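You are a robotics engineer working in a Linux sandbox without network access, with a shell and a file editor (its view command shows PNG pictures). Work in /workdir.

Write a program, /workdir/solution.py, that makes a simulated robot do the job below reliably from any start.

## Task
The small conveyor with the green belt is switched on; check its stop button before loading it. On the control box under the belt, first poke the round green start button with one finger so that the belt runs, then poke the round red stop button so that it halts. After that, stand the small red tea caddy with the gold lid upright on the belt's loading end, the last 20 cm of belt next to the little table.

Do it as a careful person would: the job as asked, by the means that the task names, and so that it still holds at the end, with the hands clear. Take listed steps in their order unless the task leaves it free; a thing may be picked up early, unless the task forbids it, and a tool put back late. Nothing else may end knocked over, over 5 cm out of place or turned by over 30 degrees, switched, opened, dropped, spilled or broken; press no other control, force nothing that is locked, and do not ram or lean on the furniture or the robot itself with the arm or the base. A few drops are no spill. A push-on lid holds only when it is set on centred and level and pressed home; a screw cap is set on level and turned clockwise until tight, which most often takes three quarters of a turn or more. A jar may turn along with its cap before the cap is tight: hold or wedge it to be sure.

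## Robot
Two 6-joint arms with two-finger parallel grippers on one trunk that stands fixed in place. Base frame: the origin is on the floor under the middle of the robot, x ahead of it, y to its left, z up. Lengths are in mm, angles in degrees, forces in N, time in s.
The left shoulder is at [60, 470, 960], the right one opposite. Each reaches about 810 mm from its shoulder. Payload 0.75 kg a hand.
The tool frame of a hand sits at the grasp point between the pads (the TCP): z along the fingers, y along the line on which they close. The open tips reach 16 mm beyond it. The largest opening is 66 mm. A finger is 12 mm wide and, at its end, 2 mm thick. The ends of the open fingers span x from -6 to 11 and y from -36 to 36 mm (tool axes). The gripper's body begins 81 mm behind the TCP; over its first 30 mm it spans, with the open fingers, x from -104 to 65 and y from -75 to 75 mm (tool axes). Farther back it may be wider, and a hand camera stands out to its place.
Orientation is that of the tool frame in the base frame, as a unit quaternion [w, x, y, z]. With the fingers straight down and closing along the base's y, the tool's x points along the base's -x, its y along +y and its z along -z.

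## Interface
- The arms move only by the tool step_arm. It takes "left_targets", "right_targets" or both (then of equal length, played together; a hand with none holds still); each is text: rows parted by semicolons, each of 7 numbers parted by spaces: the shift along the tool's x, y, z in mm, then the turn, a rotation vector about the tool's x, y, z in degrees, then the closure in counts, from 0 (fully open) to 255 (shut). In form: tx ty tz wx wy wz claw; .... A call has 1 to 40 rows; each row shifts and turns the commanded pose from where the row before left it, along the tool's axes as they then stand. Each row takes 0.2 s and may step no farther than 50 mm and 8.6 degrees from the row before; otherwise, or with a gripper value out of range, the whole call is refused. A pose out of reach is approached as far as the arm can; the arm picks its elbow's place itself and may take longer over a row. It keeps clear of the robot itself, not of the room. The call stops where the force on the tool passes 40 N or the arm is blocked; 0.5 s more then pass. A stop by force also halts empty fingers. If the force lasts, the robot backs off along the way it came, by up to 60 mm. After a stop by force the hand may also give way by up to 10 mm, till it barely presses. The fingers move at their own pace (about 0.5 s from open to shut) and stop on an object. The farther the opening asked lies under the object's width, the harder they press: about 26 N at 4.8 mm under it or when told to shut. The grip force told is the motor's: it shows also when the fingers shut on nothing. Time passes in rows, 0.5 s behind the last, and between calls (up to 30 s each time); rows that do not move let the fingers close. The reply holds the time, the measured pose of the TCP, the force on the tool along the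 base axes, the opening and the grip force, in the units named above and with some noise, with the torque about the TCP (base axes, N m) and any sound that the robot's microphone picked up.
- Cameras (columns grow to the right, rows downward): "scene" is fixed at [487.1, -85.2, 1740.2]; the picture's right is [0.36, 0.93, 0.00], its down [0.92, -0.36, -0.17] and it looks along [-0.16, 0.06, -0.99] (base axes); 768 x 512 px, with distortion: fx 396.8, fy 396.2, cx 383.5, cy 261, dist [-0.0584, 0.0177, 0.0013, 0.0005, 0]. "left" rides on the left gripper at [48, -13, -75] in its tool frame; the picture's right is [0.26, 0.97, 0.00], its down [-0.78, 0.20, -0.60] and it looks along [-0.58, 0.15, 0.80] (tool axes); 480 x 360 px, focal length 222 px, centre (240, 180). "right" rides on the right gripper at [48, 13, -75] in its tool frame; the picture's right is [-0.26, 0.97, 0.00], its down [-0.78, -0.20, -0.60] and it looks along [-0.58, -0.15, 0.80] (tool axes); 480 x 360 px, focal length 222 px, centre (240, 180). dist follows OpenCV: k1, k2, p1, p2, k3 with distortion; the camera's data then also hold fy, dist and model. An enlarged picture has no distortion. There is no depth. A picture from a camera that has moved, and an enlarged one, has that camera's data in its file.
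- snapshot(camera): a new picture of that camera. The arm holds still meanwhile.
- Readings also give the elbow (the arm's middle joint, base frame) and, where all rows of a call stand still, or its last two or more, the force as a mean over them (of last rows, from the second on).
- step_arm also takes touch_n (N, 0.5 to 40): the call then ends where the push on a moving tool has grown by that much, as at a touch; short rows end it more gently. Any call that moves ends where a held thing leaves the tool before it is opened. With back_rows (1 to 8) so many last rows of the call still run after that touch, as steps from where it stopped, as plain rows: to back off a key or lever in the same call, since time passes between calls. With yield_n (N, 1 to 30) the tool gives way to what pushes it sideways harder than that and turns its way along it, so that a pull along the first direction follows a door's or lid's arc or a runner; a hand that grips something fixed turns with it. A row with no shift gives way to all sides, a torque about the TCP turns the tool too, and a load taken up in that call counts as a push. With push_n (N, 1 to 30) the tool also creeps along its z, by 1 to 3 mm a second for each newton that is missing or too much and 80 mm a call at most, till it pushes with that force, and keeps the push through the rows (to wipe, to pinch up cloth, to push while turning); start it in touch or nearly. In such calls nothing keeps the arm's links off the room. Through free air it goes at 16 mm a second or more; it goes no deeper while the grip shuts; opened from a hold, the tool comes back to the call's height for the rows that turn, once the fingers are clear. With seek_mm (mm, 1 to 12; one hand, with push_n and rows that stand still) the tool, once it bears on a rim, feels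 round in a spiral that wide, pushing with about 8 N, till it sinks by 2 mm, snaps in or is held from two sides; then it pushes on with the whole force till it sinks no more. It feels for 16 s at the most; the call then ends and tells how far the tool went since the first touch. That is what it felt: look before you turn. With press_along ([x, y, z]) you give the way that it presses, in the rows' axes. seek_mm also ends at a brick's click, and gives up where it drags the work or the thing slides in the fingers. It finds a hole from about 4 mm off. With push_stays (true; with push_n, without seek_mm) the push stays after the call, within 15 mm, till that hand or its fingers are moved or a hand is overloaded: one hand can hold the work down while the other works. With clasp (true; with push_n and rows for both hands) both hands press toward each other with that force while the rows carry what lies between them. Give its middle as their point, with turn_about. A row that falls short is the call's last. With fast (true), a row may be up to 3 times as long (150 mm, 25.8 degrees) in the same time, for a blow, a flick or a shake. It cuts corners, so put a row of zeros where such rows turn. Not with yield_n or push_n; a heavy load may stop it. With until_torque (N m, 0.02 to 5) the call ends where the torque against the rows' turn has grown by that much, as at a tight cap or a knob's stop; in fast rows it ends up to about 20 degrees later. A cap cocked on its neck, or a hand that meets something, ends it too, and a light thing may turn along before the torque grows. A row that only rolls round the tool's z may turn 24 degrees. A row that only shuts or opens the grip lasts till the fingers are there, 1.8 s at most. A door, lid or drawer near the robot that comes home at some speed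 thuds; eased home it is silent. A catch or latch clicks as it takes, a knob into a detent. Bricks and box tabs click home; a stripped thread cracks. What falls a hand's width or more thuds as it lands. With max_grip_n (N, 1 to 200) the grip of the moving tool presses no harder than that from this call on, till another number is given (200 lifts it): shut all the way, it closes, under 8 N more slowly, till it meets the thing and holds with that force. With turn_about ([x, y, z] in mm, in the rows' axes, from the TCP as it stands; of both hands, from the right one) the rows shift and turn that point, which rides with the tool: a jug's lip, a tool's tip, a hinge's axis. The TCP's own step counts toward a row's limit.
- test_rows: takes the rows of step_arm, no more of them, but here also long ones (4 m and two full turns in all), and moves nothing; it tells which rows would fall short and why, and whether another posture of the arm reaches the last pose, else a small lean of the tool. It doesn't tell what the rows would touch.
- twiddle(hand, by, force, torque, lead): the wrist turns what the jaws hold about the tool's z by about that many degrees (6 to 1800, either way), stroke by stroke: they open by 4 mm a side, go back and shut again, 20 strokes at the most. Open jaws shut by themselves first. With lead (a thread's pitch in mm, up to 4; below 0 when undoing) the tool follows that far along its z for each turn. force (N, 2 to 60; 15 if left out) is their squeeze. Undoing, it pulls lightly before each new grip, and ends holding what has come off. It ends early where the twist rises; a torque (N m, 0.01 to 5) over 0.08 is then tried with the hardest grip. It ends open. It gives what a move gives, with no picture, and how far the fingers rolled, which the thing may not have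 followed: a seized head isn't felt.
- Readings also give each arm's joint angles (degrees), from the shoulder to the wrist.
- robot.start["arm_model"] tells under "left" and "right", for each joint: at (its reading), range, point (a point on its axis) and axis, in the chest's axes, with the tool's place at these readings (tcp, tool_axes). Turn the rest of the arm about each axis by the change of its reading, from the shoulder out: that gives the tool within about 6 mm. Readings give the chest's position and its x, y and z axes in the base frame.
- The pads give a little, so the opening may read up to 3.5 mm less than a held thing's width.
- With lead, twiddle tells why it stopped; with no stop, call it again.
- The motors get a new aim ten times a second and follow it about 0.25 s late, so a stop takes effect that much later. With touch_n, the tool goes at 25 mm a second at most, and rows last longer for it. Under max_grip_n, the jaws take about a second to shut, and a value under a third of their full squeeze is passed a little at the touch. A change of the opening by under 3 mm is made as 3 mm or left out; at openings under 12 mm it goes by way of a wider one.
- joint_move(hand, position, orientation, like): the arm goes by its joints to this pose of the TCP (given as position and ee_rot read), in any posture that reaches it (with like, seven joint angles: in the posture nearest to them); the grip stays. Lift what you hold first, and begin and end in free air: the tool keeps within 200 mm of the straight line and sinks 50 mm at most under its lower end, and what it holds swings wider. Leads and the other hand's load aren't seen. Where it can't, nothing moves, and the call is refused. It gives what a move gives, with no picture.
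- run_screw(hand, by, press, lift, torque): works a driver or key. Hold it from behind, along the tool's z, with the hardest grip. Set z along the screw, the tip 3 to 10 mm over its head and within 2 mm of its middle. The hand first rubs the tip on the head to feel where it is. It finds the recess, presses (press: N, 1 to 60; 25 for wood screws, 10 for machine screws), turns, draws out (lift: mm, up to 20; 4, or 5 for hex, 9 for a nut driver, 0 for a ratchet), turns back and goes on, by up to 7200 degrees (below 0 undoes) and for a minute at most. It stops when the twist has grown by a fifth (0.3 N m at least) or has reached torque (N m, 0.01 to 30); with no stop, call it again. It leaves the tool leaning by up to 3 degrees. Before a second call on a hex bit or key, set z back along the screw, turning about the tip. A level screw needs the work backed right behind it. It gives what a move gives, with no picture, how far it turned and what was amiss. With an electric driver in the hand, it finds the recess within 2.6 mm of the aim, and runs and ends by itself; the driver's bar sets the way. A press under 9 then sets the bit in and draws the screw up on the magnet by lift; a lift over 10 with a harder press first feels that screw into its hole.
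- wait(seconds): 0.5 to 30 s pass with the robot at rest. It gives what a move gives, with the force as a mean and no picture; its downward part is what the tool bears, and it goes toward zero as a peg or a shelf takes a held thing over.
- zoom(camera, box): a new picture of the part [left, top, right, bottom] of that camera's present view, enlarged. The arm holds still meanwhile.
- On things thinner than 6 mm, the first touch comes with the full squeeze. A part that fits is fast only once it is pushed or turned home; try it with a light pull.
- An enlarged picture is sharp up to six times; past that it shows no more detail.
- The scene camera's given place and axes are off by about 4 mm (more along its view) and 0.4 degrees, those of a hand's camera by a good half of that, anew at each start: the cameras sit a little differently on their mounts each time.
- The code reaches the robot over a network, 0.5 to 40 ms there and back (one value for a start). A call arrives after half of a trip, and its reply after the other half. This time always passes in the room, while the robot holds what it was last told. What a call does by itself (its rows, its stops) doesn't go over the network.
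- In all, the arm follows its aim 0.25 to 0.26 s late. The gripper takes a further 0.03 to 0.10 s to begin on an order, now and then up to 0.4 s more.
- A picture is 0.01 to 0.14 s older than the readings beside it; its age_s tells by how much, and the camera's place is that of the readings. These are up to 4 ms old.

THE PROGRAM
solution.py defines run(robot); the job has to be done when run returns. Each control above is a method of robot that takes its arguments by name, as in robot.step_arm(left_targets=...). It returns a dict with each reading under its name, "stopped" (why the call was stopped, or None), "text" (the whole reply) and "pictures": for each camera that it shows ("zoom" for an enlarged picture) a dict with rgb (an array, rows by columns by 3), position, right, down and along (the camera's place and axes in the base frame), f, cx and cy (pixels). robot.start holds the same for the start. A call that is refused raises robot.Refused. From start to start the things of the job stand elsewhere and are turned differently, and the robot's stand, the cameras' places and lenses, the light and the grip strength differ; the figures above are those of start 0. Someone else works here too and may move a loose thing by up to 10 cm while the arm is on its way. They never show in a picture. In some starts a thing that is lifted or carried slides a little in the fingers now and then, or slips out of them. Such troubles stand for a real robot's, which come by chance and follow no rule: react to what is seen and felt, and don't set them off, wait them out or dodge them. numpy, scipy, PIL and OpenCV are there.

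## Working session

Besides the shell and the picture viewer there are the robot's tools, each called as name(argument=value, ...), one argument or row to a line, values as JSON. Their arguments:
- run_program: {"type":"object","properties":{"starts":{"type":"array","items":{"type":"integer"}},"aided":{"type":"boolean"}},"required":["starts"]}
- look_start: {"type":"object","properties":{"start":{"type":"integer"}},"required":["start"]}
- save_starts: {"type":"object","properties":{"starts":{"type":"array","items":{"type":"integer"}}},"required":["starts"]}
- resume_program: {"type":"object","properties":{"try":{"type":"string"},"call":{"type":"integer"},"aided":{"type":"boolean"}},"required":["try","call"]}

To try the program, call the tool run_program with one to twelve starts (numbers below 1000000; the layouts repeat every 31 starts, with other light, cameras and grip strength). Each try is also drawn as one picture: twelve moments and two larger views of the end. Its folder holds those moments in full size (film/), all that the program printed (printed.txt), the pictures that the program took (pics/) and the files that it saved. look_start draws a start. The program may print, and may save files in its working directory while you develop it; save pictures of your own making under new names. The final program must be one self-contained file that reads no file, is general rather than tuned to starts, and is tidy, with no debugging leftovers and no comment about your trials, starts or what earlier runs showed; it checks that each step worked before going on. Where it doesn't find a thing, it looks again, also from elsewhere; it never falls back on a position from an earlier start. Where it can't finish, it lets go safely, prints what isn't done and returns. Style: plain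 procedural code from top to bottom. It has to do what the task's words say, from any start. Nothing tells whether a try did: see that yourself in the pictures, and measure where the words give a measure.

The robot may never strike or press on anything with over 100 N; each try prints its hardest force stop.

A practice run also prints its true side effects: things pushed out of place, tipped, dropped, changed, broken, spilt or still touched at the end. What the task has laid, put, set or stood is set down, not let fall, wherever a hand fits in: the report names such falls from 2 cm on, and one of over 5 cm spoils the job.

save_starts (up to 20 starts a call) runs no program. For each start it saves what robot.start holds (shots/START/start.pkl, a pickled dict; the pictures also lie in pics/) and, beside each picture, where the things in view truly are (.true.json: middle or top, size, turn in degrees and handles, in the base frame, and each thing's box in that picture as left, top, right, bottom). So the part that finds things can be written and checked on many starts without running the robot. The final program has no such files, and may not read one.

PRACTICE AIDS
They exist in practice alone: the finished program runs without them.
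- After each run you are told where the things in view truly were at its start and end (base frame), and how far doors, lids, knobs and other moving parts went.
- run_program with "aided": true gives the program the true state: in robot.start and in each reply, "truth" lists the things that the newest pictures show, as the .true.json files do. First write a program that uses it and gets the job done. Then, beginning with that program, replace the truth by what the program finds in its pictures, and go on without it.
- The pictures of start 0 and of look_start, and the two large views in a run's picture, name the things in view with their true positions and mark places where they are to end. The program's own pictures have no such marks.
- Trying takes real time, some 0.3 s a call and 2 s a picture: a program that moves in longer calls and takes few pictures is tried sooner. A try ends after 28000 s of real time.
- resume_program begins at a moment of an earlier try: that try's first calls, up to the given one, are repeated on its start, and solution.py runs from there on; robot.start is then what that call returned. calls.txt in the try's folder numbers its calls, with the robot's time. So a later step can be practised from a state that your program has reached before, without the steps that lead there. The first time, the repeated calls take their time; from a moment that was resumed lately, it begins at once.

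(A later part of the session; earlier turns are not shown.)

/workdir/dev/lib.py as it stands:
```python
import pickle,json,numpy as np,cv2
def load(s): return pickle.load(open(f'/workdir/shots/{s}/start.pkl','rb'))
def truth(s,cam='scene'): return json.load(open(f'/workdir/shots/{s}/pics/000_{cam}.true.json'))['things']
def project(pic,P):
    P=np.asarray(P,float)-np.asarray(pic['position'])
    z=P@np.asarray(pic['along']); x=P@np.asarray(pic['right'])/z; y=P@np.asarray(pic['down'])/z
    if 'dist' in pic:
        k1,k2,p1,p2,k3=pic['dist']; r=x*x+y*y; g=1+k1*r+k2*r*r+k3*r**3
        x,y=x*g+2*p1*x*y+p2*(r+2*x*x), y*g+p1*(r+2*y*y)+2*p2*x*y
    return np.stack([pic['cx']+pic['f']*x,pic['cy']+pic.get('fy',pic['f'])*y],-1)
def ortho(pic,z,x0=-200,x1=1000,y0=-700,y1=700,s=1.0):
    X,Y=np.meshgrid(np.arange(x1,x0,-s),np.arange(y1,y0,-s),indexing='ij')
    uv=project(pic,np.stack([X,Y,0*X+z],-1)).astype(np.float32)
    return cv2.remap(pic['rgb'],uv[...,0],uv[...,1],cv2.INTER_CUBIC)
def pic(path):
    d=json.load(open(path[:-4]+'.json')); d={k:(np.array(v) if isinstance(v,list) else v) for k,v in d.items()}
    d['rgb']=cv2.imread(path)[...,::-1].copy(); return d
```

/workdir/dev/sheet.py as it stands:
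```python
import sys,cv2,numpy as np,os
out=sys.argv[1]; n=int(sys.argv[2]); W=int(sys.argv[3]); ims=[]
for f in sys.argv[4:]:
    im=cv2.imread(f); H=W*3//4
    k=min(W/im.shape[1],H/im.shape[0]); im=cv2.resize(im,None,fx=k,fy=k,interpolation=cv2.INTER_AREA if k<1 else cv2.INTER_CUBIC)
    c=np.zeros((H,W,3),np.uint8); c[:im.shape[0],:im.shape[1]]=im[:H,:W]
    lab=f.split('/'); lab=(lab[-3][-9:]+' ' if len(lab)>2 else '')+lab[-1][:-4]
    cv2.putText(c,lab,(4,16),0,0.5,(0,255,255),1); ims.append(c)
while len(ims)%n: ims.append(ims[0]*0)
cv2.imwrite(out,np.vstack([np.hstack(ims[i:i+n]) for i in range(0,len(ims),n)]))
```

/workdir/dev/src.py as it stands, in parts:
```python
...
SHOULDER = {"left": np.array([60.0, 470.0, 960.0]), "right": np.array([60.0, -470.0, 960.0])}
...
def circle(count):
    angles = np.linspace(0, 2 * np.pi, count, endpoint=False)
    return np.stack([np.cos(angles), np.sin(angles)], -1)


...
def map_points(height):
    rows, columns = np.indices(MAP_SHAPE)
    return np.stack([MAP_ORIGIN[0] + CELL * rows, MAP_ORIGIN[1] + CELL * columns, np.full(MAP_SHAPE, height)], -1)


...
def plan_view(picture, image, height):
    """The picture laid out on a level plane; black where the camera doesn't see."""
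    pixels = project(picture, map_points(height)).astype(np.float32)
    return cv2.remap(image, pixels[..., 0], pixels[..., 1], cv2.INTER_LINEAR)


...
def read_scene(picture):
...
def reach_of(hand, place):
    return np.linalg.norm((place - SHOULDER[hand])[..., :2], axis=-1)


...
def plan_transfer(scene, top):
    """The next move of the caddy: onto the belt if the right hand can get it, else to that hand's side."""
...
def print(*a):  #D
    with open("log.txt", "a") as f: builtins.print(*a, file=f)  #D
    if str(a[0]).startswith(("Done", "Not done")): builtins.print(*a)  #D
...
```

```bash
cd /workdir && awk '/^lids/{f=1} f' runs/013_start128/log.txt | grep -v "^      lid" | cut -c1-170 | awk '/^t=.* l d=\[-0. -0. -[38].\]/{next} /over/{next} {print}' | head -90
```

```text
lids [array([388.4, 296.3, 836. ]), array([419.1, 194.4, 836. ])] [-4.   5.1]
caddy at [419.1 194.4 836. ] from end -220 -206
plan left [419.1 194.4 836. ] to [336.  90. 836.] lift 25 swivel 0 pitch 76 wrist 409
t=54.5 l d=[ 105.2 -306.3  -35.9] p=[392.4 219.8 996.1] F=[-8.9  7.8 -3.9] w=66.0 q=[ 37   3   0 100   1  63  -1]   
t=55.4 l d=[  1.8  -6.2 -44. ] p=[397.2 208.6 959.4] F=[ 1.8 -1.   6.7] w=66.0 q=[ 38   6   0 103   1  56   0]   
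HOVER off [-5.3  2.7 -3.4]
t=56.8 l d=[ -3.3   3.9 -35.9] p=[393.9 211.2 922.1] F=[ 2.4 -1.2  5.8] w=66.0 q=[ 40   7   0 111  -7  44   7]   
   stage 104 top [414.6 193.7 833.8] miss [-2.4 -1.3 -2. ] axis [-10.4  -0.1  99.5]
t=57.9 l d=[  4.9  -5.4 -18.8] p=[398.  206.9 902.8] F=[-2.   2.3  4.1] w=66.0 q=[ 40  10   0 111  -7  41   7]   
   stage 82 top [416.1 191.9 834.1] miss [-3.7 -0.9  0.1] axis [-9.6 -0.9 99.5]
t=58.9 l d=[  6.2  -5.8 -18.6] p=[401.3 202.7 880.6] F=[-8.3  8.3  1.8] w=66.0 q=[ 40  13   0 111  -8  38   8]   
   stage 62 top [419.6 189.6 835.2] miss [-8.4  0.8 -2.8] axis [-5.7 -2.5 99.8]
t=59.9 l d=[  9.8  -6.6 -12.7] p=[410.6 194.4 867.8] F=[-9.7  8.   2.6] w=66.0 q=[ 40  16   0 109  -8  37   8]   
   stage 44 top [418.8 190.  835.3] miss [ 1.4  1.5 -0.5] axis [-6.8 -2.5 99.7]
t=60.9 l d=[  2.8  -0.3 -15.4] p=[414.9 192.9 853.6] F=[-8.6  6.5  3.5] w=66.0 q=[ 40  18   0 109  -8  35   8]   
   stage 28 top [418.8 190.  835.3] miss [2.1 0.  0.7] axis [-6.8 -2.5 99.7]
t=61.9 l d=[  1.2  -0.9 -14.7] p=[418.  190.4 841.6] F=[-2.4  2.3  4.9] w=66.0 q=[ 40  20   0 109  -9  33   8]   
   stage 14 top [418.8 190.  835.3] miss [3.1 0.1 2.1] axis [-6.8 -2.5 99.7]
t=62.8 l d=[  0.8  -0.4 -16.3] p=[420.4 188.8 826.2] F=[ 0.3 -0.4  5.8] w=66.0 q=[ 40  22   0 109  -9  30   9]   
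   stage 0 top [418.8 190.  835.3] miss [ 2.1 -0.1  0.4] axis [-6.8 -2.5 99.7]
GRASP left tcp-scene [ 1.3 -5.6  0.2]
t=64.1 l d=[0. 0. 0.] p=[421.  188.1 826. ] F=[ 3.3 -3.1  6.4] w=46.3 q=[ 40  22   0 109  -9  30   9]   
t=65.2 l d=[ 0.  0. 25.] p=[414.8 193.5 831.2] F=[-0.4 -0.6 -9.8] w=46.3 q=[ 40  22   0 109  -9  33   8]   
t=66.1 l d=[ 0.   0.  19.8] p=[414.5 194.1 850.7] F=[ -1.5   0.4 -10.1] w=46.3 q=[ 40  19   0 108  -8  36   7]   
HELD left fwd -1.5 side 3.9 up 10.3 misfit 0.06 w 46.3
t=67.7 l d=[ -76.6 -110.4    0.3] p=[341.9  84.4 868.2] F=[-8.1 13.4 -0.6] w=46.3 q=[ 56  21   0 102  -7  39   6]   
t=81.8 l d=[0.  0.  5.5] p=[344.4  78.2 825.7] F=[-0.3  0.5  5.1] w=46.3 q=[ 56  26   0 103  -9  32   8]   
t=83.1 l d=[0. 0. 0.] p=[344.   79.1 824.9] F=[-0.6  1.1  2.9] w=66.0 q=[ 56  26   0 103  -9  33   8]   
t=84.5 l d=[  0.    0.  105.1] p=[340.1  84.8 909.6] F=[-1.2  1.1 -8.7] w=66.0 q=[56 18  0 97 -7 49  5]   
t=85.4 l d=[ 0.   0.  20.4] p=[340.6  84.  930.2] F=[-1.7  1.7 -9. ] w=66.0 q=[56 16  0 95 -6 53  5]   
t=88.3 l d=[-50.6 436.   99.8] p=[ 288.4  516.6 1039. ] F=[-7.8 -2.7 -7.7] w=66.0 q=[-13 -27   0 120   2  82 -14]   
lids [array([348.2,  89. , 836. ]), array([388., 296., 836.])] [15.1 -4.1]
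caddy at [348.2  89.  836. ] from end -115 -275
plan right [348.2  89.  836. ] to [ 603. -146.  836.] lift 40 swivel 0 pitch 60 wrist 530
t=92.2 r d=[ 29.1 531.5 -47. ] p=[321.4  26.4 973.5] F=[ -9.6 -16.9  -4.1] w=66.0 q=[62 23  0 79  0 49  0]   
t=92.9 r d=[ -3.    4.8 -34.9] p=[319.3  35.9 945.6] F=[2.3 3.  5.9] w=66.0 q=[63 26  0 81  0 44  0]   
HOVER off [-4.4  5.5 -9.9]
t=94.3 r d=[  0.7  12.4 -39.4] p=[318.4  48.3 904.9] F=[2.3 2.8 7.1] w=66.0 q=[65 30  0 83 -6 37  5]   
   stage 104 top [343.   97.8 828.8] miss [-4.9  0.8 -1.8] axis [-4.8  2.4 99.9]
t=95.3 r d=[  5.8  13.1 -15.1] p=[321.8  57.4 883.9] F=[ -7.3 -19.1  -0.3] w=66.0 q=[65 34  0 80 -7 37  6]   
   stage 82 top [343.2  99.  830.2] miss [-8.6  0.  -3.5] axis [-4.4  3.9 99.8]
t=96.3 r d=[  7.2  14.  -10. ] p=[328.8  71.7 874.6] F=[ -8.7 -20.9  -0.4] w=66.0 q=[65 37  0 75 -7 38  6]   
   stage 62 top [343.8  99.  830.3] miss [ 0.2 -0.8  0.6] axis [-4.6  4.1 99.8]
t=97.4 r d=[  4.9   7.8 -16.2] p=[332.  79. 858.] F=[ -8.9 -18.5   2.7] w=66.0 q=[65 40  0 73 -7 38  6]   
   stage 44 top [343.6  98.2 830.7] miss [-0.7 -1.5 -0.5] axis [-4.7  3.5 99.8]
t=98.4 r d=[  5.2   6.8 -13.1] p=[335.6  84.9 844.2] F=[ -9.9 -18.8   3.4] w=66.0 q=[65 43  0 71 -7 37  5]   
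   stage 28 top [343.6  98.2 830.7] miss [-1.7 -1.   0.1] axis [-4.7  3.5 99.8]
t=99.3 r d=[  4.8   7.1 -11.4] p=[340.8  92.3 833.1] F=[-10.7 -20.1   3. ] w=66.0 q=[65 46  0 68 -6 37  5]   
   stage 14 top [343.6  98.2 830.7] miss [0.6 0.2 0. ] axis [-4.7  3.5 99.8]
t=100.2 r d=[  2.8   5.9 -12.4] p=[343.8  98.  819.4] F=[ -9.7 -20.6   3. ] w=66.0 q=[65 48  0 66 -6 37  5]   
   stage 0 top [343.6  98.2 830.7] miss [-0.7  0.3 -1. ] axis [-4.7  3.5 99.8]
GRASP right tcp-scene [-4.4  9.  -6.6]
t=101.5 r d=[0. 0. 0.] p=[345.   99.7 819.7] F=[-10.1 -21.2   2.7] w=46.0 q=[65 49  0 65 -6 37  4]   
t=102.9 r d=[ 0.  0. 40.] p=[343.2  94.8 830. ] F=[-1.7 -2.6 -8.9] w=46.0 q=[65 48  0 64 -6 42  4]   
t=104.6 r d=[ 0.   0.  29.7] p=[344.3  96.9 861. ] F=[1.1 2.4 0.3] w=0.0 q=[65 46  0 61 -5 46  3] stopped in row 3 (right hand): the held thing left the tool; the command
HELD ?
t=106.2 r d=[0. 0. 0.] p=[344.3  96.9 860.9] F=[1.2 1.6 0.8] w=65.5 q=[65 46  0 61 -5 46  3]   
t=107.5 r d=[ 0.   0.  69.1] p=[346.1  99.2 906.7] F=[-2.1 -2.3 -9.4] w=65.5 q=[65 45  0 52 -5 57  2]   
t=108.4 r d=[ 0.   0.  23.3] p=[347.  100.6 930.2] F=[-1.2 -1.3 -9.8] w=65.5 q=[65 45  0 48 -5 62  2]   
t=112.1 r d=[ -57.  -600.6   99.8] p=[ 292.5 -492.  1083. ] F=[-3.5  0.7 -9.8] w=65.5 q=[ -4 -26   0 111  -1  92  -5]   
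t=113.0 r d=[ -2.5  -8.  -53. ] p=[ 289.  -503.5 1034.9] F=[12.3 -0.5  7.6] w=65.5 q=[ -7 -26   0 120  -1  83  -7]   
lids [array([337.9,  73.3, 836. ]), array([388., 296., 836.])] [24.  -4.3]
caddy at [337.9  73.3 836. ] from end -98 -288
plan right [337.9  73.3 836. ] to [ 584.6 -145.4  836. ] lift 40 swivel 0 pitch 66 wrist 531
t=116.9 r d=[ 24.9 529.7 -50.1] p=[312.3  19.  961.7] F=[-10.  -17.9  -4.4] w=65.5 q=[63 26  0 75  0 58  0]   
t=117.6 r d=[  1.6   7.2 -16.9] p=[313.5  26.3 944. ] F=[ -5.7 -11.8   0.6] w=65.5 q=[63 28  0 74  0 57  0]   
HOVER off [-3.6  2.2 -9.7]
t=118.8 r d=[  1.6  11.6 -32.7] p=[315.   39.9 917.8] F=[3.2 3.5 7.2] w=65.5 q=[65 29  0 80 -5 45  4]   
   stage 104 top [334.7  81.5 829.3] miss [-2.   1.4  4.7] axis [-4.2  3.1 99.9]
t=120.2 r d=[  4.5  11.9 -23.6] p=[318.3  48.6 887.8] F=[ -8.  -19.3  -0.9] w=65.5 q=[65 34  0 75 -5 47  3]   
   stage 82 top [334.8  81.6 829.7] miss [-6.   0.4 -4.8] axis [-4.5  3.4 99.8]
t=121.2 r d=[  5.   10.6 -11.5] p=[322.4  57.6 875. ] F=[ -9.8 -20.5   0.8] w=65.5 q=[65 38  0 72 -5 47  3]   
   stage 62 top [334.5  80.9 830.2] miss [-1.7 -0.1 -1.3] axis [-4.9  3.  99.8]
t=122.2 r d=[  3.9   7.4 -14.6] p=[325.4  64.  859.5] F=[ -8.6 -19.1   0.8] w=65.5 q=[65 40  0 70 -5 47  3]   
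   stage 44 top [334.4  81.3 830.3] miss [-1.9 -0.1 -0.3] axis [-4.9  3.5 99.8]
t=123.2 r d=[  3.8   7.2 -13.6] p=[328.4  70.9 844.8] F=[ -8.8 -19.    2. ] w=65.5 q=[65 43  0 68 -5 46  4]   
   stage 28 top [334.4  81.3 830.3] miss [-1.  -0.6 -0.7] axis [-4.9  3.5 99.8]
t=124.1 r d=[  3.4   5.4 -11.7] p=[331.   76.2 833.2] F=[-10.4 -20.    2.6] w=65.5 q=[65 45  0 66 -5 46  4]   
   stage 14 top [334.4  81.3 830.3] miss [-0.4 -0.7  0.3] axis [-4.9  3.5 99.8]
t=125.0 r d=[  3.4   5.1 -12.9] p=[333.3  80.7 820.5] F=[-10.7 -20.9   2.6] w=65.5 q=[65 48  0 65 -5 46  4]   
   stage 0 top [334.4  81.3 830.3] miss [-0.9 -0.7  0.6] axis [-4.9  3.5 99.8]
GRASP right tcp-scene [-4.6  7.4 -5.5]
t=126.4 r d=[0. 0. 0.] p=[334.9  82.  820.7] F=[ -9.1 -18.4   2.4] w=45.5 q=[65 48  0 64 -5 45  3]   
t=127.7 r d=[ 0.  0. 40.] p=[334.2  79.6 831.7] F=[-2.1 -3.2 -9.5] w=45.5 q=[65 48  0 61 -4 51  3]   
t=128.8 r d=[ 0.  0. 29.] p=[335.5  82.  859.7] F=[ -1.7  -3.  -10.4] w=45.5 q=[65 46  0 58 -4 55  2]   
HELD right fwd -0.0 side 0.1 up 10.8 misfit 0.05 w 45.5
t=131.3 r d=[ 246.1 -218.7    1. ] p=[500.5 -34.  870. ] F=[2.6 1.9 1.4] w=0.0 q=[46 46  0 57 -5 56  3] stopped in row 7 (right hand): the held thing left the tool; the c
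t=132.9 r d=[0. 0. 0.] p=[500.5 -33.8 868.9] F=[4.7 5.4 1.2] w=65.8 q=[46 46  0 57 -5 56  3]   
t=134.2 r d=[ 0.   0.  61.1] p=[499.2 -35.7 910.8] F=[-1.9 -0.9 -8.8] w=65.8 q=[46 45  0 50 -5 66  2]   
t=135.1 r d=[ 0.   0.  19.2] p=[498.4 -36.5 928.6] F=[-1.6 -1.6 -9.2] w=65.8 q=[46 45  0 48 -5 69  2]   
```

```bash
cd /workdir && awk '/^lids/{f=1} f' runs/013_start140/log.txt | cut -c1-170 | head -60
```

```text
lids [array([373.8, 226.9, 836. ])] [36.5]
caddy at [373.8 226.9 836. ] from end -191 -290
plan left [373.8 226.9 836. ] to [378. 150. 836.] lift 25 swivel 0 pitch 76 wrist 354
t=55.8 l d=[  58.9 -272.4  -35.4] p=[346.2 252.1 994.7] F=[-9.3  8.2 -3.5] w=66.0 q=[ 37  -7   0 112   1  61  -1]   
t=56.7 l d=[  2.8  -6.  -42.6] p=[354.  243.  958.1] F=[ 3.3 -1.6  6.8] w=66.0 q=[ 37  -3   0 115   1  53  -1]   
      lid [376.  223.1 826.2] [ 6.2 10.7 99.2] 0.29 red 0.27 whole [373.4 224.2 830.7][ 1.4  6.1 99.8]0.15
HOVER off [ 1.4  5.1 -5.9]
t=58.2 l d=[  1.3   4.4 -37.1] p=[353.1 243.8 922.3] F=[ 1.8 -2.3  7.6] w=66.0 q=[ 36  -1   0 120   4  46  -4]   
      lid [378.4 224.9 827.8] [ 6.5  3.3 99.7] 0.22 red 0.33 whole [376.  226.4 830.7][ 0.6  6.9 99.8]0.14
   stage 104 top [376.5 232.8 829.8] miss [0.3 5.6 1.5] axis [ 0.6  6.9 99.8]
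t=59.5 l d=[  7.8   1.1 -22.9] p=[361.7 243.3 899.2] F=[ 3.  -1.7  7.3] w=66.0 q=[ 35   3   0 121   6  41  -7]   
      lid [380.7 225.1 828.4] [ 5.7  4.9 99.7] 0.19 red 0.39 whole [379.1 226.  830.6][ 3.5  5.2 99.8]0.11
   stage 82 top [381.5 229.6 830.4] miss [-4.3  1.3  0.3] axis [ 3.5  5.2 99.8]
t=60.6 l d=[  7.9  -4.5 -18.6] p=[367.1 240.6 877.4] F=[-5.6  2.1  3.6] w=66.0 q=[ 35   6   0 121   7  38  -8]   
      lid [425.6 181.3 827. ] [ 5.7  4.8 99.7] 0.2 red 0.48 whole [422.7 183.6 829.7][ 4.   6.3 99.7]0.1
t=62.1 l d=[ 0.   0.  52.6] p=[365.5 242.1 916.6] F=[-1.1 -0.9 -8.7] w=66.0 q=[ 34   2   0 117   6  47  -6]   
t=63.0 l d=[ 0.   0.  13.4] p=[366.  242.  929.8] F=[ -1.5   0.4 -10.2] w=66.0 q=[ 34   1   0 116   6  50  -6]   
t=65.2 l d=[-76.  278.  100.2] p=[ 293.4  519.1 1030.3] F=[ 0.3 -2.1 -9.9] w=66.0 q=[-14 -25   0 120   3  81 -15]   
lids [array([410.4, 179.8, 836. ])] [37.1]
caddy at [410.4 179.8 836. ] from end -144 -254
Not done: the buttons are checked, but the caddy could not be stood on the loading end.
```

View /workdir/runs/013_start128/film.png

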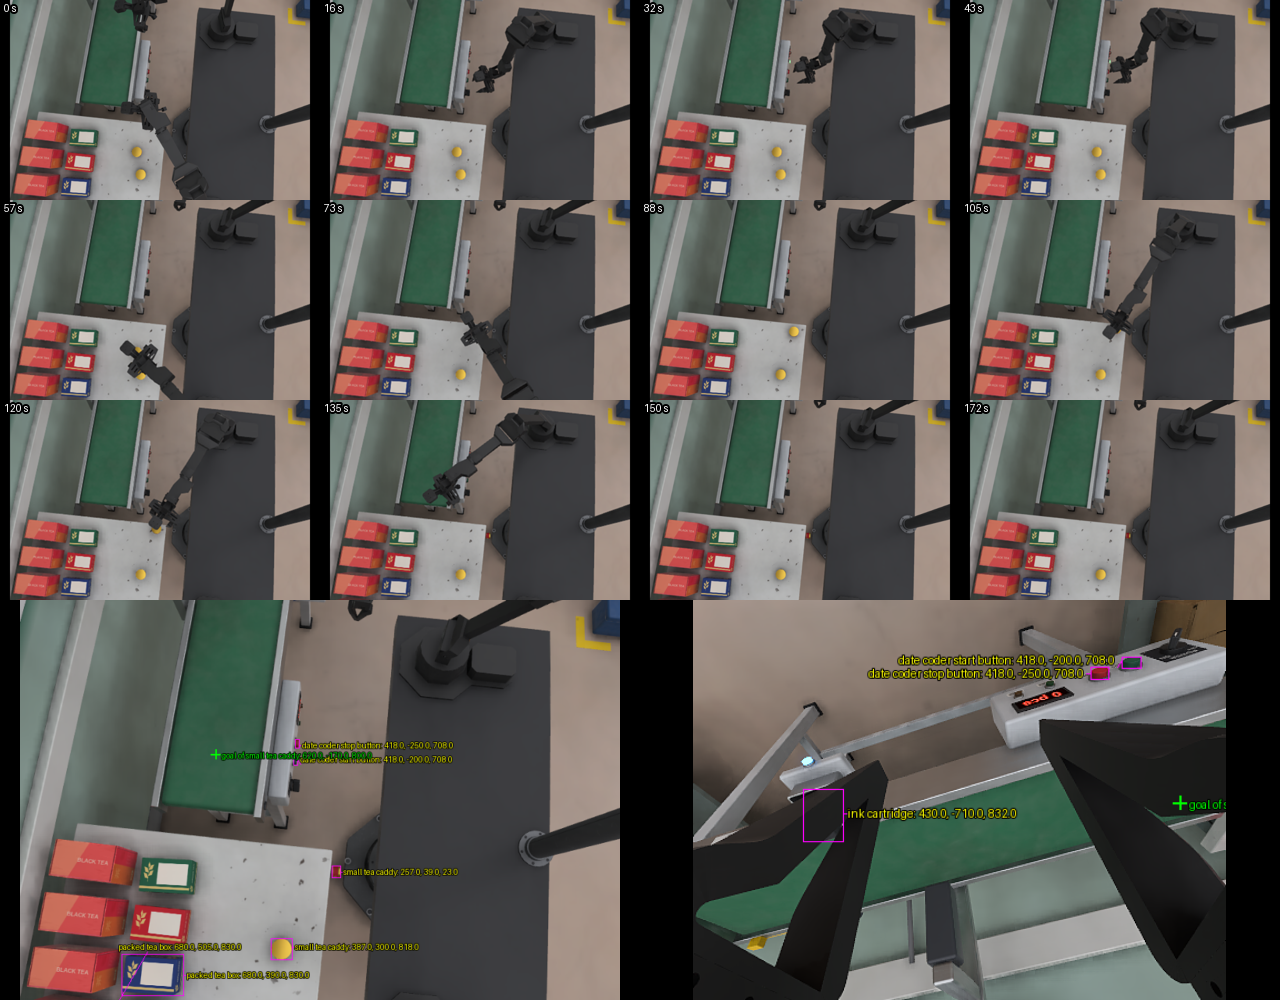

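```bash
cd /workdir && cat > dev/t_plan.py <<'EOF'
import sys,glob,numpy as np,cv2
sys.path.insert(0,'dev')
import src as S, lib
S.print=print
tiles=[]
for f in sys.argv[1:]:
    p=lib.pic(f); sc=S.read_scene(p)
    plan=S.plan_view(p,p['rgb'],800).copy()
    def px(q): return tuple(int(v) for v in ((np.asarray(q)[:2]-S.MAP_ORIGIN)/S.CELL)[::-1])
    cs,_=cv2.findContours(sc['table'].astype(np.uint8),0,1); cv2.drawContours(plan,cs,-1,(255,0,255),1)
    cs,_=cv2.findContours(sc['things'].astype(np.uint8),0,1); cv2.drawContours(plan,cs,-1,(0,255,255),1)
    for h in S.SHOULDER:
        for r in (688,738): cv2.circle(plan,px(S.SHOULDER[h]),int(r/2),(255,255,0),1)
    b=sc['belt']; cv2.line(plan,px(b['end']-b['across']*b['width']/2),px(b['end']+b['across']*b['width']/2),(255,0,0),1)
    T=S.map_points(800)[sc['table']]
    print(f,'end',b['end'],'w',b['width'],'table',T.min(0),T.max(0))
    for lid in sc['lids']:
        pl=S.plan_transfer(sc,lid); print('  ',lid,S.reach_of('right',lid),pl and (pl['hand'],lid+pl['shift']))
    tiles.append(cv2.resize(plan[30:380,230:640],None,fx=2,fy=2))
cv2.imwrite('/tmp/plan.png',np.hstack(tiles)[...,::-1])
EOF
python3 dev/t_plan.py $(ls runs/013_start140/pics/*scene.png | tail -1) $(ls runs/013_start128/pics/*scene.png | sed -n 4p)
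```

```text
runs/013_start140/pics/080_scene.png end [664.  36. 800.] w 244.0 table [332. 104. 800.] [846. 340. 800.]
   [410.4 179.8 836. ] 738.1913844773194 None
runs/013_start128/pics/108_scene.png end [623. -26. 800.] w 242.0 table [292.  46. 800.] [818. 438. 800.]
   [348.2  89.  836. ] 628.9198981118079 ('right', array([ 603., -146.,  836.]))
   [388. 296. 836.] 833.2706643102227 ('left', array([438.,  90., 836.]))
```

View /tmp/plan.png

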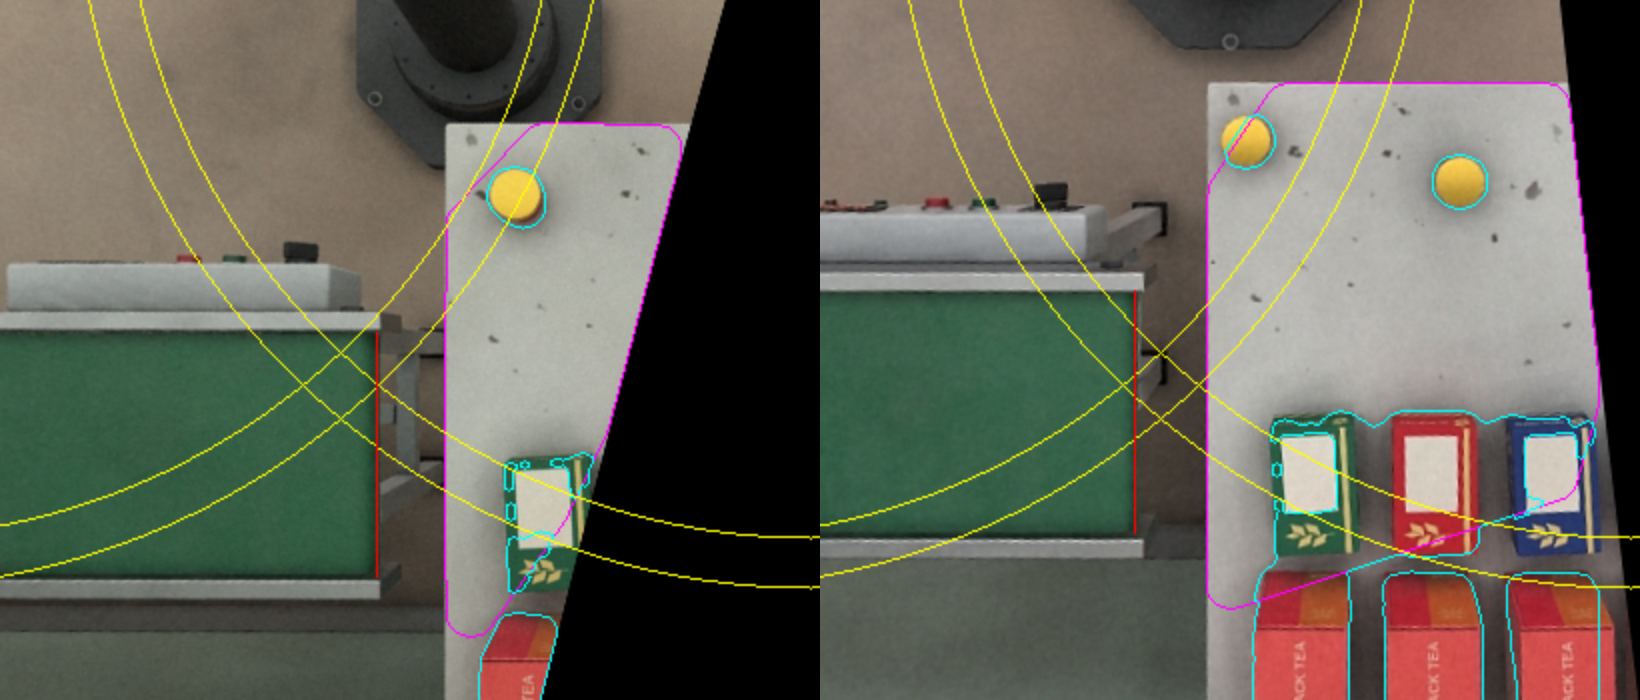

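```bash
cd /workdir && cat > dev/holds.py <<'EOF'
import sys,glob,re
for d in sorted(sum((glob.glob(f'runs/{r}_start*') for r in sys.argv[1:]),[])):
    try: L=open(d+'/log.txt').read().split('\n')
    except: L=open(d+'/printed.txt').read().split('\n')
    out=[]; over=None
    for i,l in enumerate(L):
        if l.startswith('GRASP'): out.append('| '+l.split()[1][0].upper()); over=None
        if l.startswith('HELD'): out.append(' '.join(l.split()[2:8]).replace('fwd ','f').replace('side ','s').replace('up ','u'))
        m=re.match(r'\s+over (\S+)',l)
        if m and not (i+2<len(L) and L[i+2].startswith('   over')): out.append('over '+m.group(1))
        if 'stopped' in l and l.startswith('t='): out.append('STOP['+re.search(r'p=\[([^\]]*)\]',l).group(1)+' '+l[l.find('stopped'):][:60]+']')
    print(d[5:],' '.join(out))
EOF
python3 dev/holds.py 011 012 013; grep -n "left the tool" runs/013_start128/log.txt | cut -c100-600
```

```text
011_start0 | L over 0.4 | R over -4.6
011_start1 | L over -0.1 | R over 1.4
011_start12 | L over -0.2 | R over -0.5
011_start17 | L STOP[525.2 340.2 855.8 stopped in row 4 (left hand): the held thing left the tool; ] | L over 3.3 | R over -1.8
011_start22 | L over 1.9 | R over 2.1
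011_start3 | L over -0.2 | R over -3.0
012_start10 | R f-0.9 s-3.1 u10.7 over -0.6
012_start15 | L f0.7 s-0.3 u12.0 over 0.2 | R f-0.4 s-0.8 u10.5 over 1.0
012_start19 | L f4.5 s-1.0 u13.2 over 0.3 | R f-0.3 s1.7 u12.1 over -2.6
012_start20 | L f-2.2 s-0.2 u9.3 over 0.8 | R f-1.1 s0.2 u11.2 over 3.5
012_start21 | L f3.0 s0.1 u11.1 over 2.4 | R f-1.0 s2.5 u12.9 over 1.1
012_start25 | L f2.9 s-0.7 u12.8 over -0.5 | R f-0.8 s-0.7 u10.1 over -0.6
012_start27 | R f-1.3 s-2.1 u11.9 over 0.7
012_start41 | R f-2.2 s-2.4 u10.9 over -1.2
012_start7 | L f-1.2 s2.5 u11.8 over -0.3 | L f-1.6 s1.3 u11.1 over 0.2 | R f-2.4 s-1.4 u11.2 over -1.6
012_start81 | L f-0.1 s2.3 u13.3 over 0.4 | L f4.8 s1.9 u16.0 over 0.0 | R STOP[402.5 128.9 869.9 stopped in row 3 (right hand): the held thing left the tool;]  | R f-0.5 s-1.2 u12.3 over -3.0
013_start126 | R f-1.4 s-0.2 u11.3 over -1.0
013_start128 | L f-1.5 s3.9 u10.3 over -0.3 | R STOP[344.3  96.9 861.  stopped in row 3 (right hand): the held thing left the tool;]  | R f-0.0 s0.1 u10.8 STOP[500.5 -34.  870.  stopped in row 7 (right hand): the held thing left the tool;]
013_start129 | L f0.8 s1.6 u11.7 over 0.1 | R f-1.9 s0.1 u10.9 over -0.8
013_start130 | R f-1.4 s-2.7 u12.0 over -1.0
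013_start132 | L f2.6 s0.2 u12.4 over 0.5 | R f-2.0 s-1.1 u11.3 over -0.7
013_start133 | L f0.1 s-2.0 u12.7 over 1.2 | R f-1.2 s-1.4 u10.6 over -0.5
013_start135 | L f0.7 s-0.2 u10.6 over -1.1 | R f-0.8 s-2.1 u12.2 over 1.0
013_start137 | L f2.6 s-3.3 u13.8 over 0.0 | R f0.3 s-3.2 u11.8 over -1.7
013_start138 | L f-1.4 s-1.9 u11.6 over 1.2 | R f0.2 s0.6 u12.2 over -1.0
013_start140 
013_start142 | L f-0.4 s1.2 u9.8 over 0.2 | R f-0.3 s-0.5 u10.8 over -0.9
013_start147 | L f1.7 s-1.3 u12.3 STOP[338.5 144.7 853.1 stopped in row 6 (left hand): the held thing left the tool; ] | R f-0.7 s-0.4 u11.2 over -2.6
3] stopped in row 3 (right hand): the held thing left the tool; the commanded pose is now the measured one ['stopped in row 3 (right hand): the held thing left the tool; the commanded pose is now the measured one'] 
5 56  3] stopped in row 7 (right hand): the held thing left the tool; the commanded pose is now the measured one ['heard: thud', 'stopped in row 7 (right hand): the held thing left the tool; the commanded pose is now the measured one'] 
```

```bash
cd /workdir && cat > dev/t_lay.py <<'EOF'
import sys,numpy as np,collections
sys.path.insert(0,'dev')
import src as S, lib
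c=collections.defaultdict(list)
for s in range(31):
    T=lib.truth(s)+lib.truth(s,'left')+lib.truth(s,'right')
    inf=[t['top'] for t in T if 'infeed' in t['name']]
    cad=[t['centre'][:2] for t in T if 'caddy' in t['name'] and t['yaw']!=90][:1]
    oth=[t['centre'][:2] for t in T if 'caddy' in t['name'] and t['yaw']==90][:1]
    c[tuple(inf[0][:2]) if inf else None].append((s,cad,oth))
for k,v in c.items():
    print(k,len(v))
    for e in v: print('   ',e, e[1] and round(float(np.hypot(e[1][0][0]-60,e[1][0][1]+470))), e[1] and round(float(np.hypot(e[1][0][0]-60,e[1][0][1]-470))))
EOF
python3 dev/t_lay.py; python3 - <<'EOF'
import sys; sys.path.insert(0,'/workdir/dev')
import lib
m=lib.load(0)['arm_model']['right']
for k,v in (m.items() if isinstance(m,dict) else enumerate(m)): print(k,v)
EOF
```

```text
(620.0, -120.0) 4
    (0, [[381.0, 247.0]], []) 786 391
    (1, [[343.0, 179.0]], [[347.0, 350.0]]) 708 406
    (21, [[384.0, 329.0]], [[440.0, 413.0]]) 862 353
    (23, [[445.0, 283.0]], [[440.0, 436.0]]) 846 428
(620.0, -170.0) 16
    (2, [[396.0, 119.0]], [[545.0, 300.0]]) 678 486
    (3, [[563.0, 253.0]], [[440.0, 395.0]]) 881 548
    (4, [[418.0, 198.0]], [[387.0, 300.0]]) 758 450
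    (6, [[389.0, 99.0]], [[551.0, 300.0]]) 657 496
    (7, [[565.0, 171.0]], [[491.0, 300.0]]) 816 587
    (8, [[563.0, 248.0]], []) 877 550
    (9, [[478.0, 355.0]], []) 925 434
    (10, [[394.0, 112.0]], [[344.0, 300.0]]) 671 490
    (13, [[534.0, 100.0]], [[440.0, 247.0]]) 741 601
    (14, [[428.0, 264.0]], [[440.0, 388.0]]) 821 422
    (18, [[445.0, 227.0]], [[511.0, 300.0]]) 796 455
    (24, [[407.0, 134.0]], [[440.0, 264.0]]) 697 483
    (25, [[377.0, 359.0]], []) 888 336
    (27, [[407.0, 92.0]], [[405.0, 300.0]]) 660 513
    (29, [[439.0, 344.0]], [[440.0, 460.0]]) 898 399
    (30, [[412.0, 119.0]], [[440.0, 229.0]]) 686 497
(670.0, -120.0) 10
    (5, [[508.0, 221.0]], []) 824 513
    (11, [[390.0, 246.0]], []) 788 399
    (15, [[374.0, 173.0]], [[490.0, 385.0]]) 716 432
    (16, [[381.0, 222.0]], [[490.0, 399.0]]) 763 406
    (17, [[566.0, 399.0]], []) 1006 511
    (19, [[366.0, 261.0]], [[382.0, 350.0]]) 792 371
    (20, [[624.0, 160.0]], [[548.0, 350.0]]) 846 644
    (22, [[550.0, 264.0]], [[562.0, 350.0]]) 883 532
    (26, [[455.0, 242.0]], []) 814 456
    (28, [[411.0, 196.0]], [[490.0, 300.0]]) 753 445
(620.0, -70.0) 1
    (12, [[470.0, 209.0]], [[359.0, 400.0]]) 793 486
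at [10.34, 7.58, 0.0, 89.35, 0.13, 83.83, 10.24]
range [[-175.0, 175.0], [-104.0, 70.0], [0.0, 0.0], [2.0, 178.0], [-175.0, 175.0], [-105.0, 126.0], [-175.0, 175.0]]
point [[60.0, -470.0, -48.1], [60.0, -470.0, 0.0], [60.0, -470.0, 0.0], [157.0, -452.3, 289.5], [352.3, -416.7, 265.4], [450.0, -398.8, 253.4], [448.6, -398.9, 148.6]]
axis [[0.0, 0.0, 1.0], [-0.1795, 0.9838, 0.0], [0.0, 0.0, 0.0], [-0.1795, 0.9838, 0.0], [0.9766, 0.1782, -0.1205], [-0.1792, 0.9838, 0.0022], [-0.0133, -0.0002, -0.9999]]
slides [False, False, False, False, False, False, False]
tcp [447.4, -398.9, 53.6]
tool_axes [[-0.9999, -0.0007, 0.0125], [-0.0007, 1.0, -0.0002], [-0.0125, -0.0002, -0.9999]]
```

```bash
cd /workdir && ls runs/013_start133/pics/*right.png | head -30 | tr '\n' ' '; python3 dev/sheet.py /tmp/s.png 2 900 runs/012_start20/pics/170_left.png runs/012_start20/pics/138_right.png runs/013_start133/pics/000_right.png runs/013_start133/pics/000_left.png
```

```text
runs/013_start133/pics/000_right.png runs/013_start133/pics/007_right.png runs/013_start133/pics/010_right.png runs/013_start133/pics/013_right.png runs/013_start133/pics/015_right.png runs/013_start133/pics/029_right.png runs/013_start133/pics/033_right.png runs/013_start133/pics/036_right.png runs/013_start133/pics/038_right.png runs/013_start133/pics/055_right.png runs/013_start133/pics/058_right.png runs/013_start133/pics/111_right.png runs/013_start133/pics/114_right.png runs/013_start133/pics/116_right.png runs/013_start133/pics/118_right.png runs/013_start133/pics/120_right.png runs/013_start133/pics/128_right.png 
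```

View /tmp/s.png

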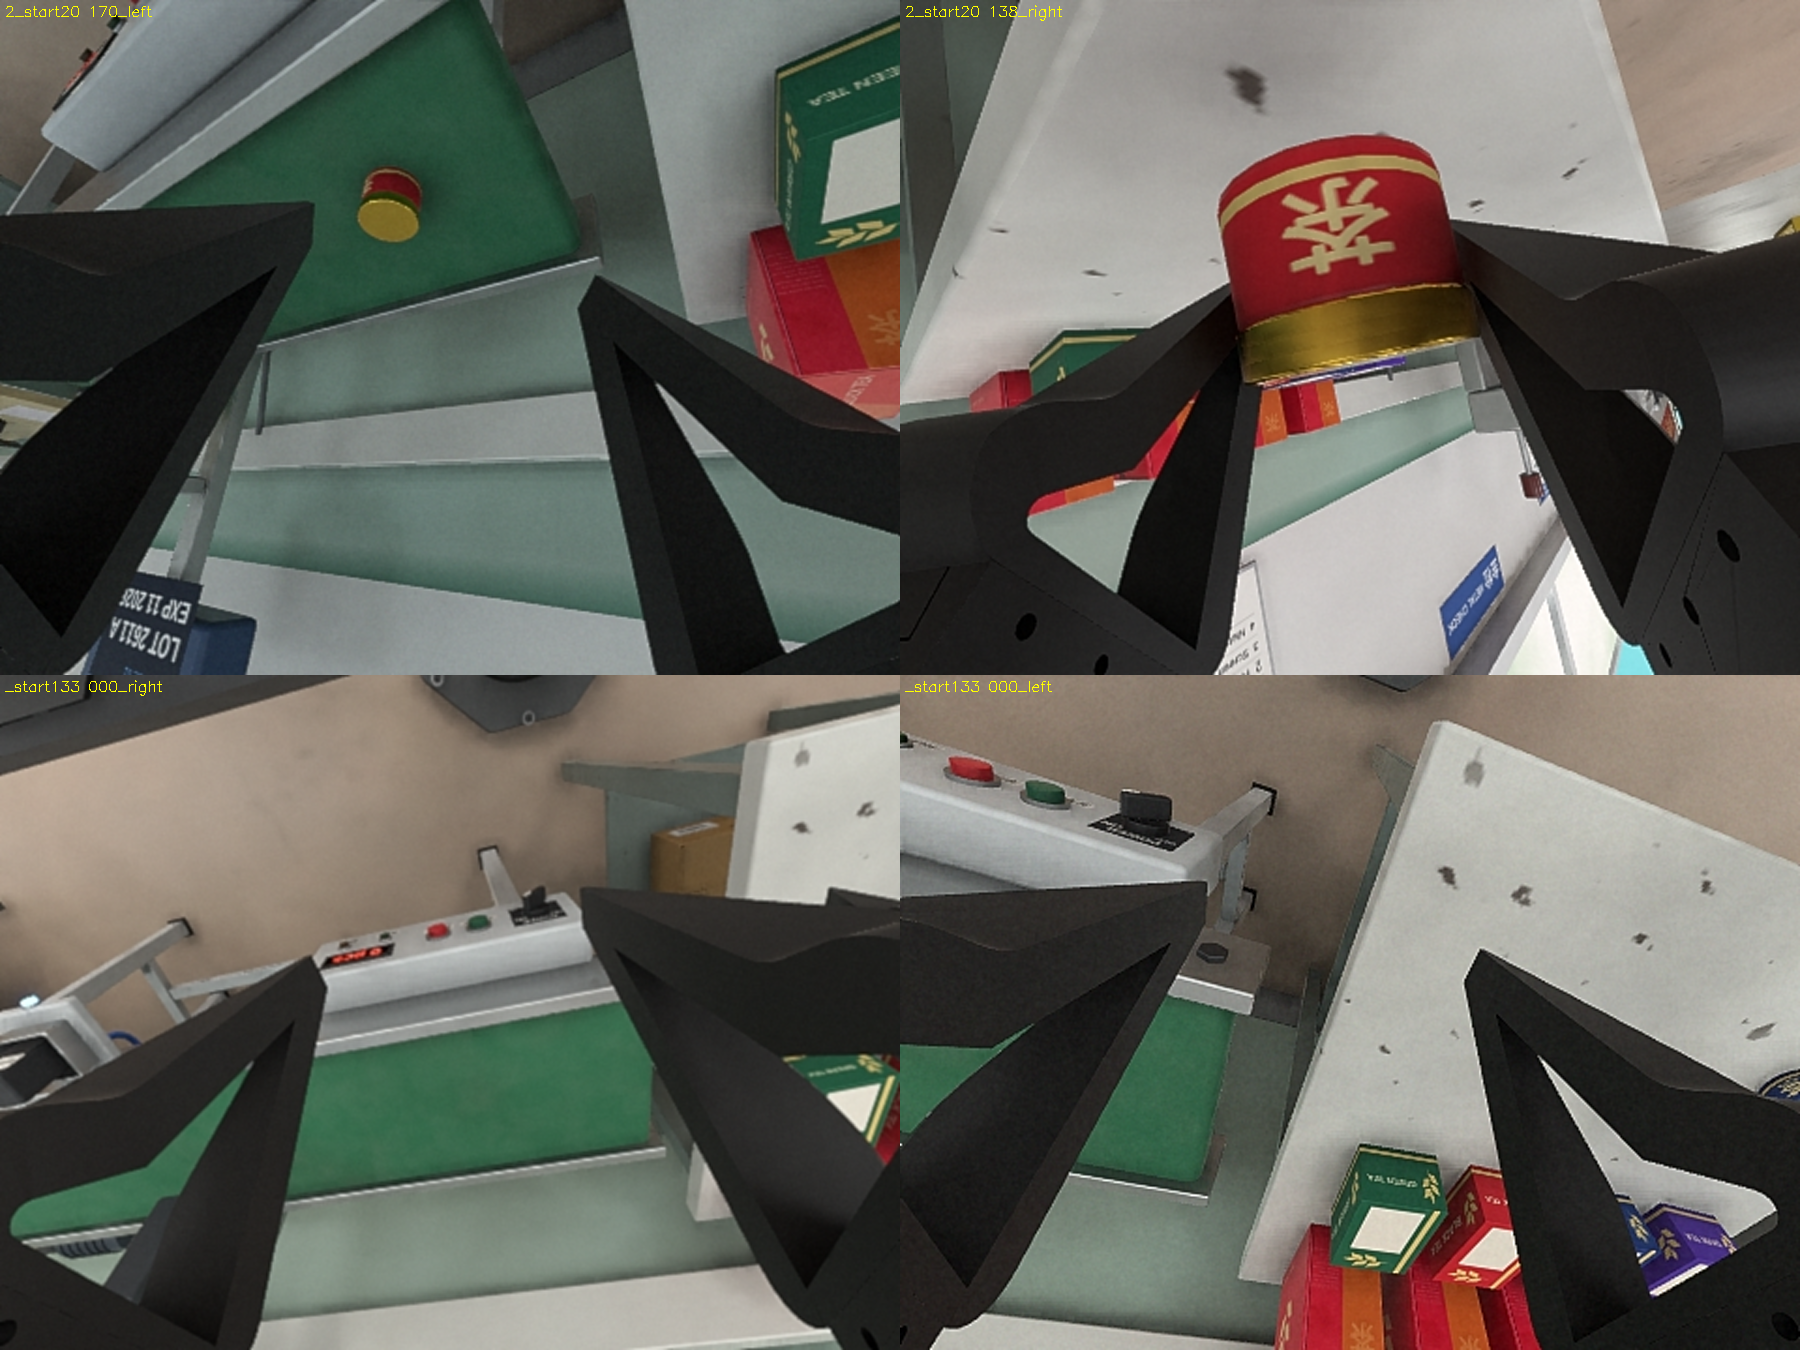

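```bash
cd /workdir && python3 - <<'EOF'
import glob,re,numpy as np
for d in sorted(glob.glob('runs/01[23]_start*')):
    best={}
    for l in open(d+'/log.txt'):
        m=re.match(r't=\S+ (\w) d=.*F=\[([^\]]*)\].*q=\[([^\]]*)\]',l)
        if not m: continue
        F=np.array(m.group(2).split(),float); q=np.array(m.group(3).split(),float)
        if q[3]<85:
            k=np.linalg.norm(F[:2])*np.sin(np.radians(q[3]-11.2))
            e=best.setdefault(m.group(1),[0,0,180]); e[0]=max(e[0],k); e[1]=max(e[1],np.linalg.norm(F)); e[2]=min(e[2],q[3])
    print(d[5:],{h:'k%.1f Fmax%.0f q4min%.0f'%tuple(e) for h,e in best.items()})
EOF
```

```text
012_start10 {'r': 'k20.3 Fmax25 q4min62'}
012_start15 {'r': 'k17.8 Fmax28 q4min40'}
012_start19 {'r': 'k17.3 Fmax25 q4min54'}
012_start20 {'l': 'k19.3 Fmax30 q4min48', 'r': 'k18.0 Fmax24 q4min50'}
012_start21 {'r': 'k19.6 Fmax24 q4min53'}
012_start25 {'r': 'k19.9 Fmax27 q4min50'}
012_start27 {'r': 'k21.5 Fmax26 q4min61'}
012_start41 {'r': 'k17.6 Fmax23 q4min53'}
012_start7 {'l': 'k18.4 Fmax23 q4min62', 'r': 'k20.0 Fmax27 q4min52'}
012_start81 {'r': 'k17.6 Fmax23 q4min47'}
013_start126 {'r': 'k22.1 Fmax27 q4min64'}
013_start128 {'r': 'k20.3 Fmax24 q4min48', 'l': 'k15.6 Fmax18 q4min76'}
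013_start129 {'l': 'k17.5 Fmax22 q4min68', 'r': 'k19.7 Fmax24 q4min58'}
013_start130 {'r': 'k18.8 Fmax24 q4min46'}
013_start132 {'l': 'k17.1 Fmax20 q4min72', 'r': 'k20.0 Fmax30 q4min41'}
013_start133 {'r': 'k20.4 Fmax24 q4min62'}
013_start135 {'r': 'k20.2 Fmax28 q4min52'}
013_start137 {'l': 'k20.0 Fmax24 q4min62', 'r': 'k21.5 Fmax29 q4min50'}
013_start138 {'r': 'k20.2 Fmax23 q4min53'}
013_start140 {}
013_start142 {'r': 'k20.8 Fmax29 q4min50'}
013_start147 {'r': 'k21.2 Fmax27 q4min52'}
```

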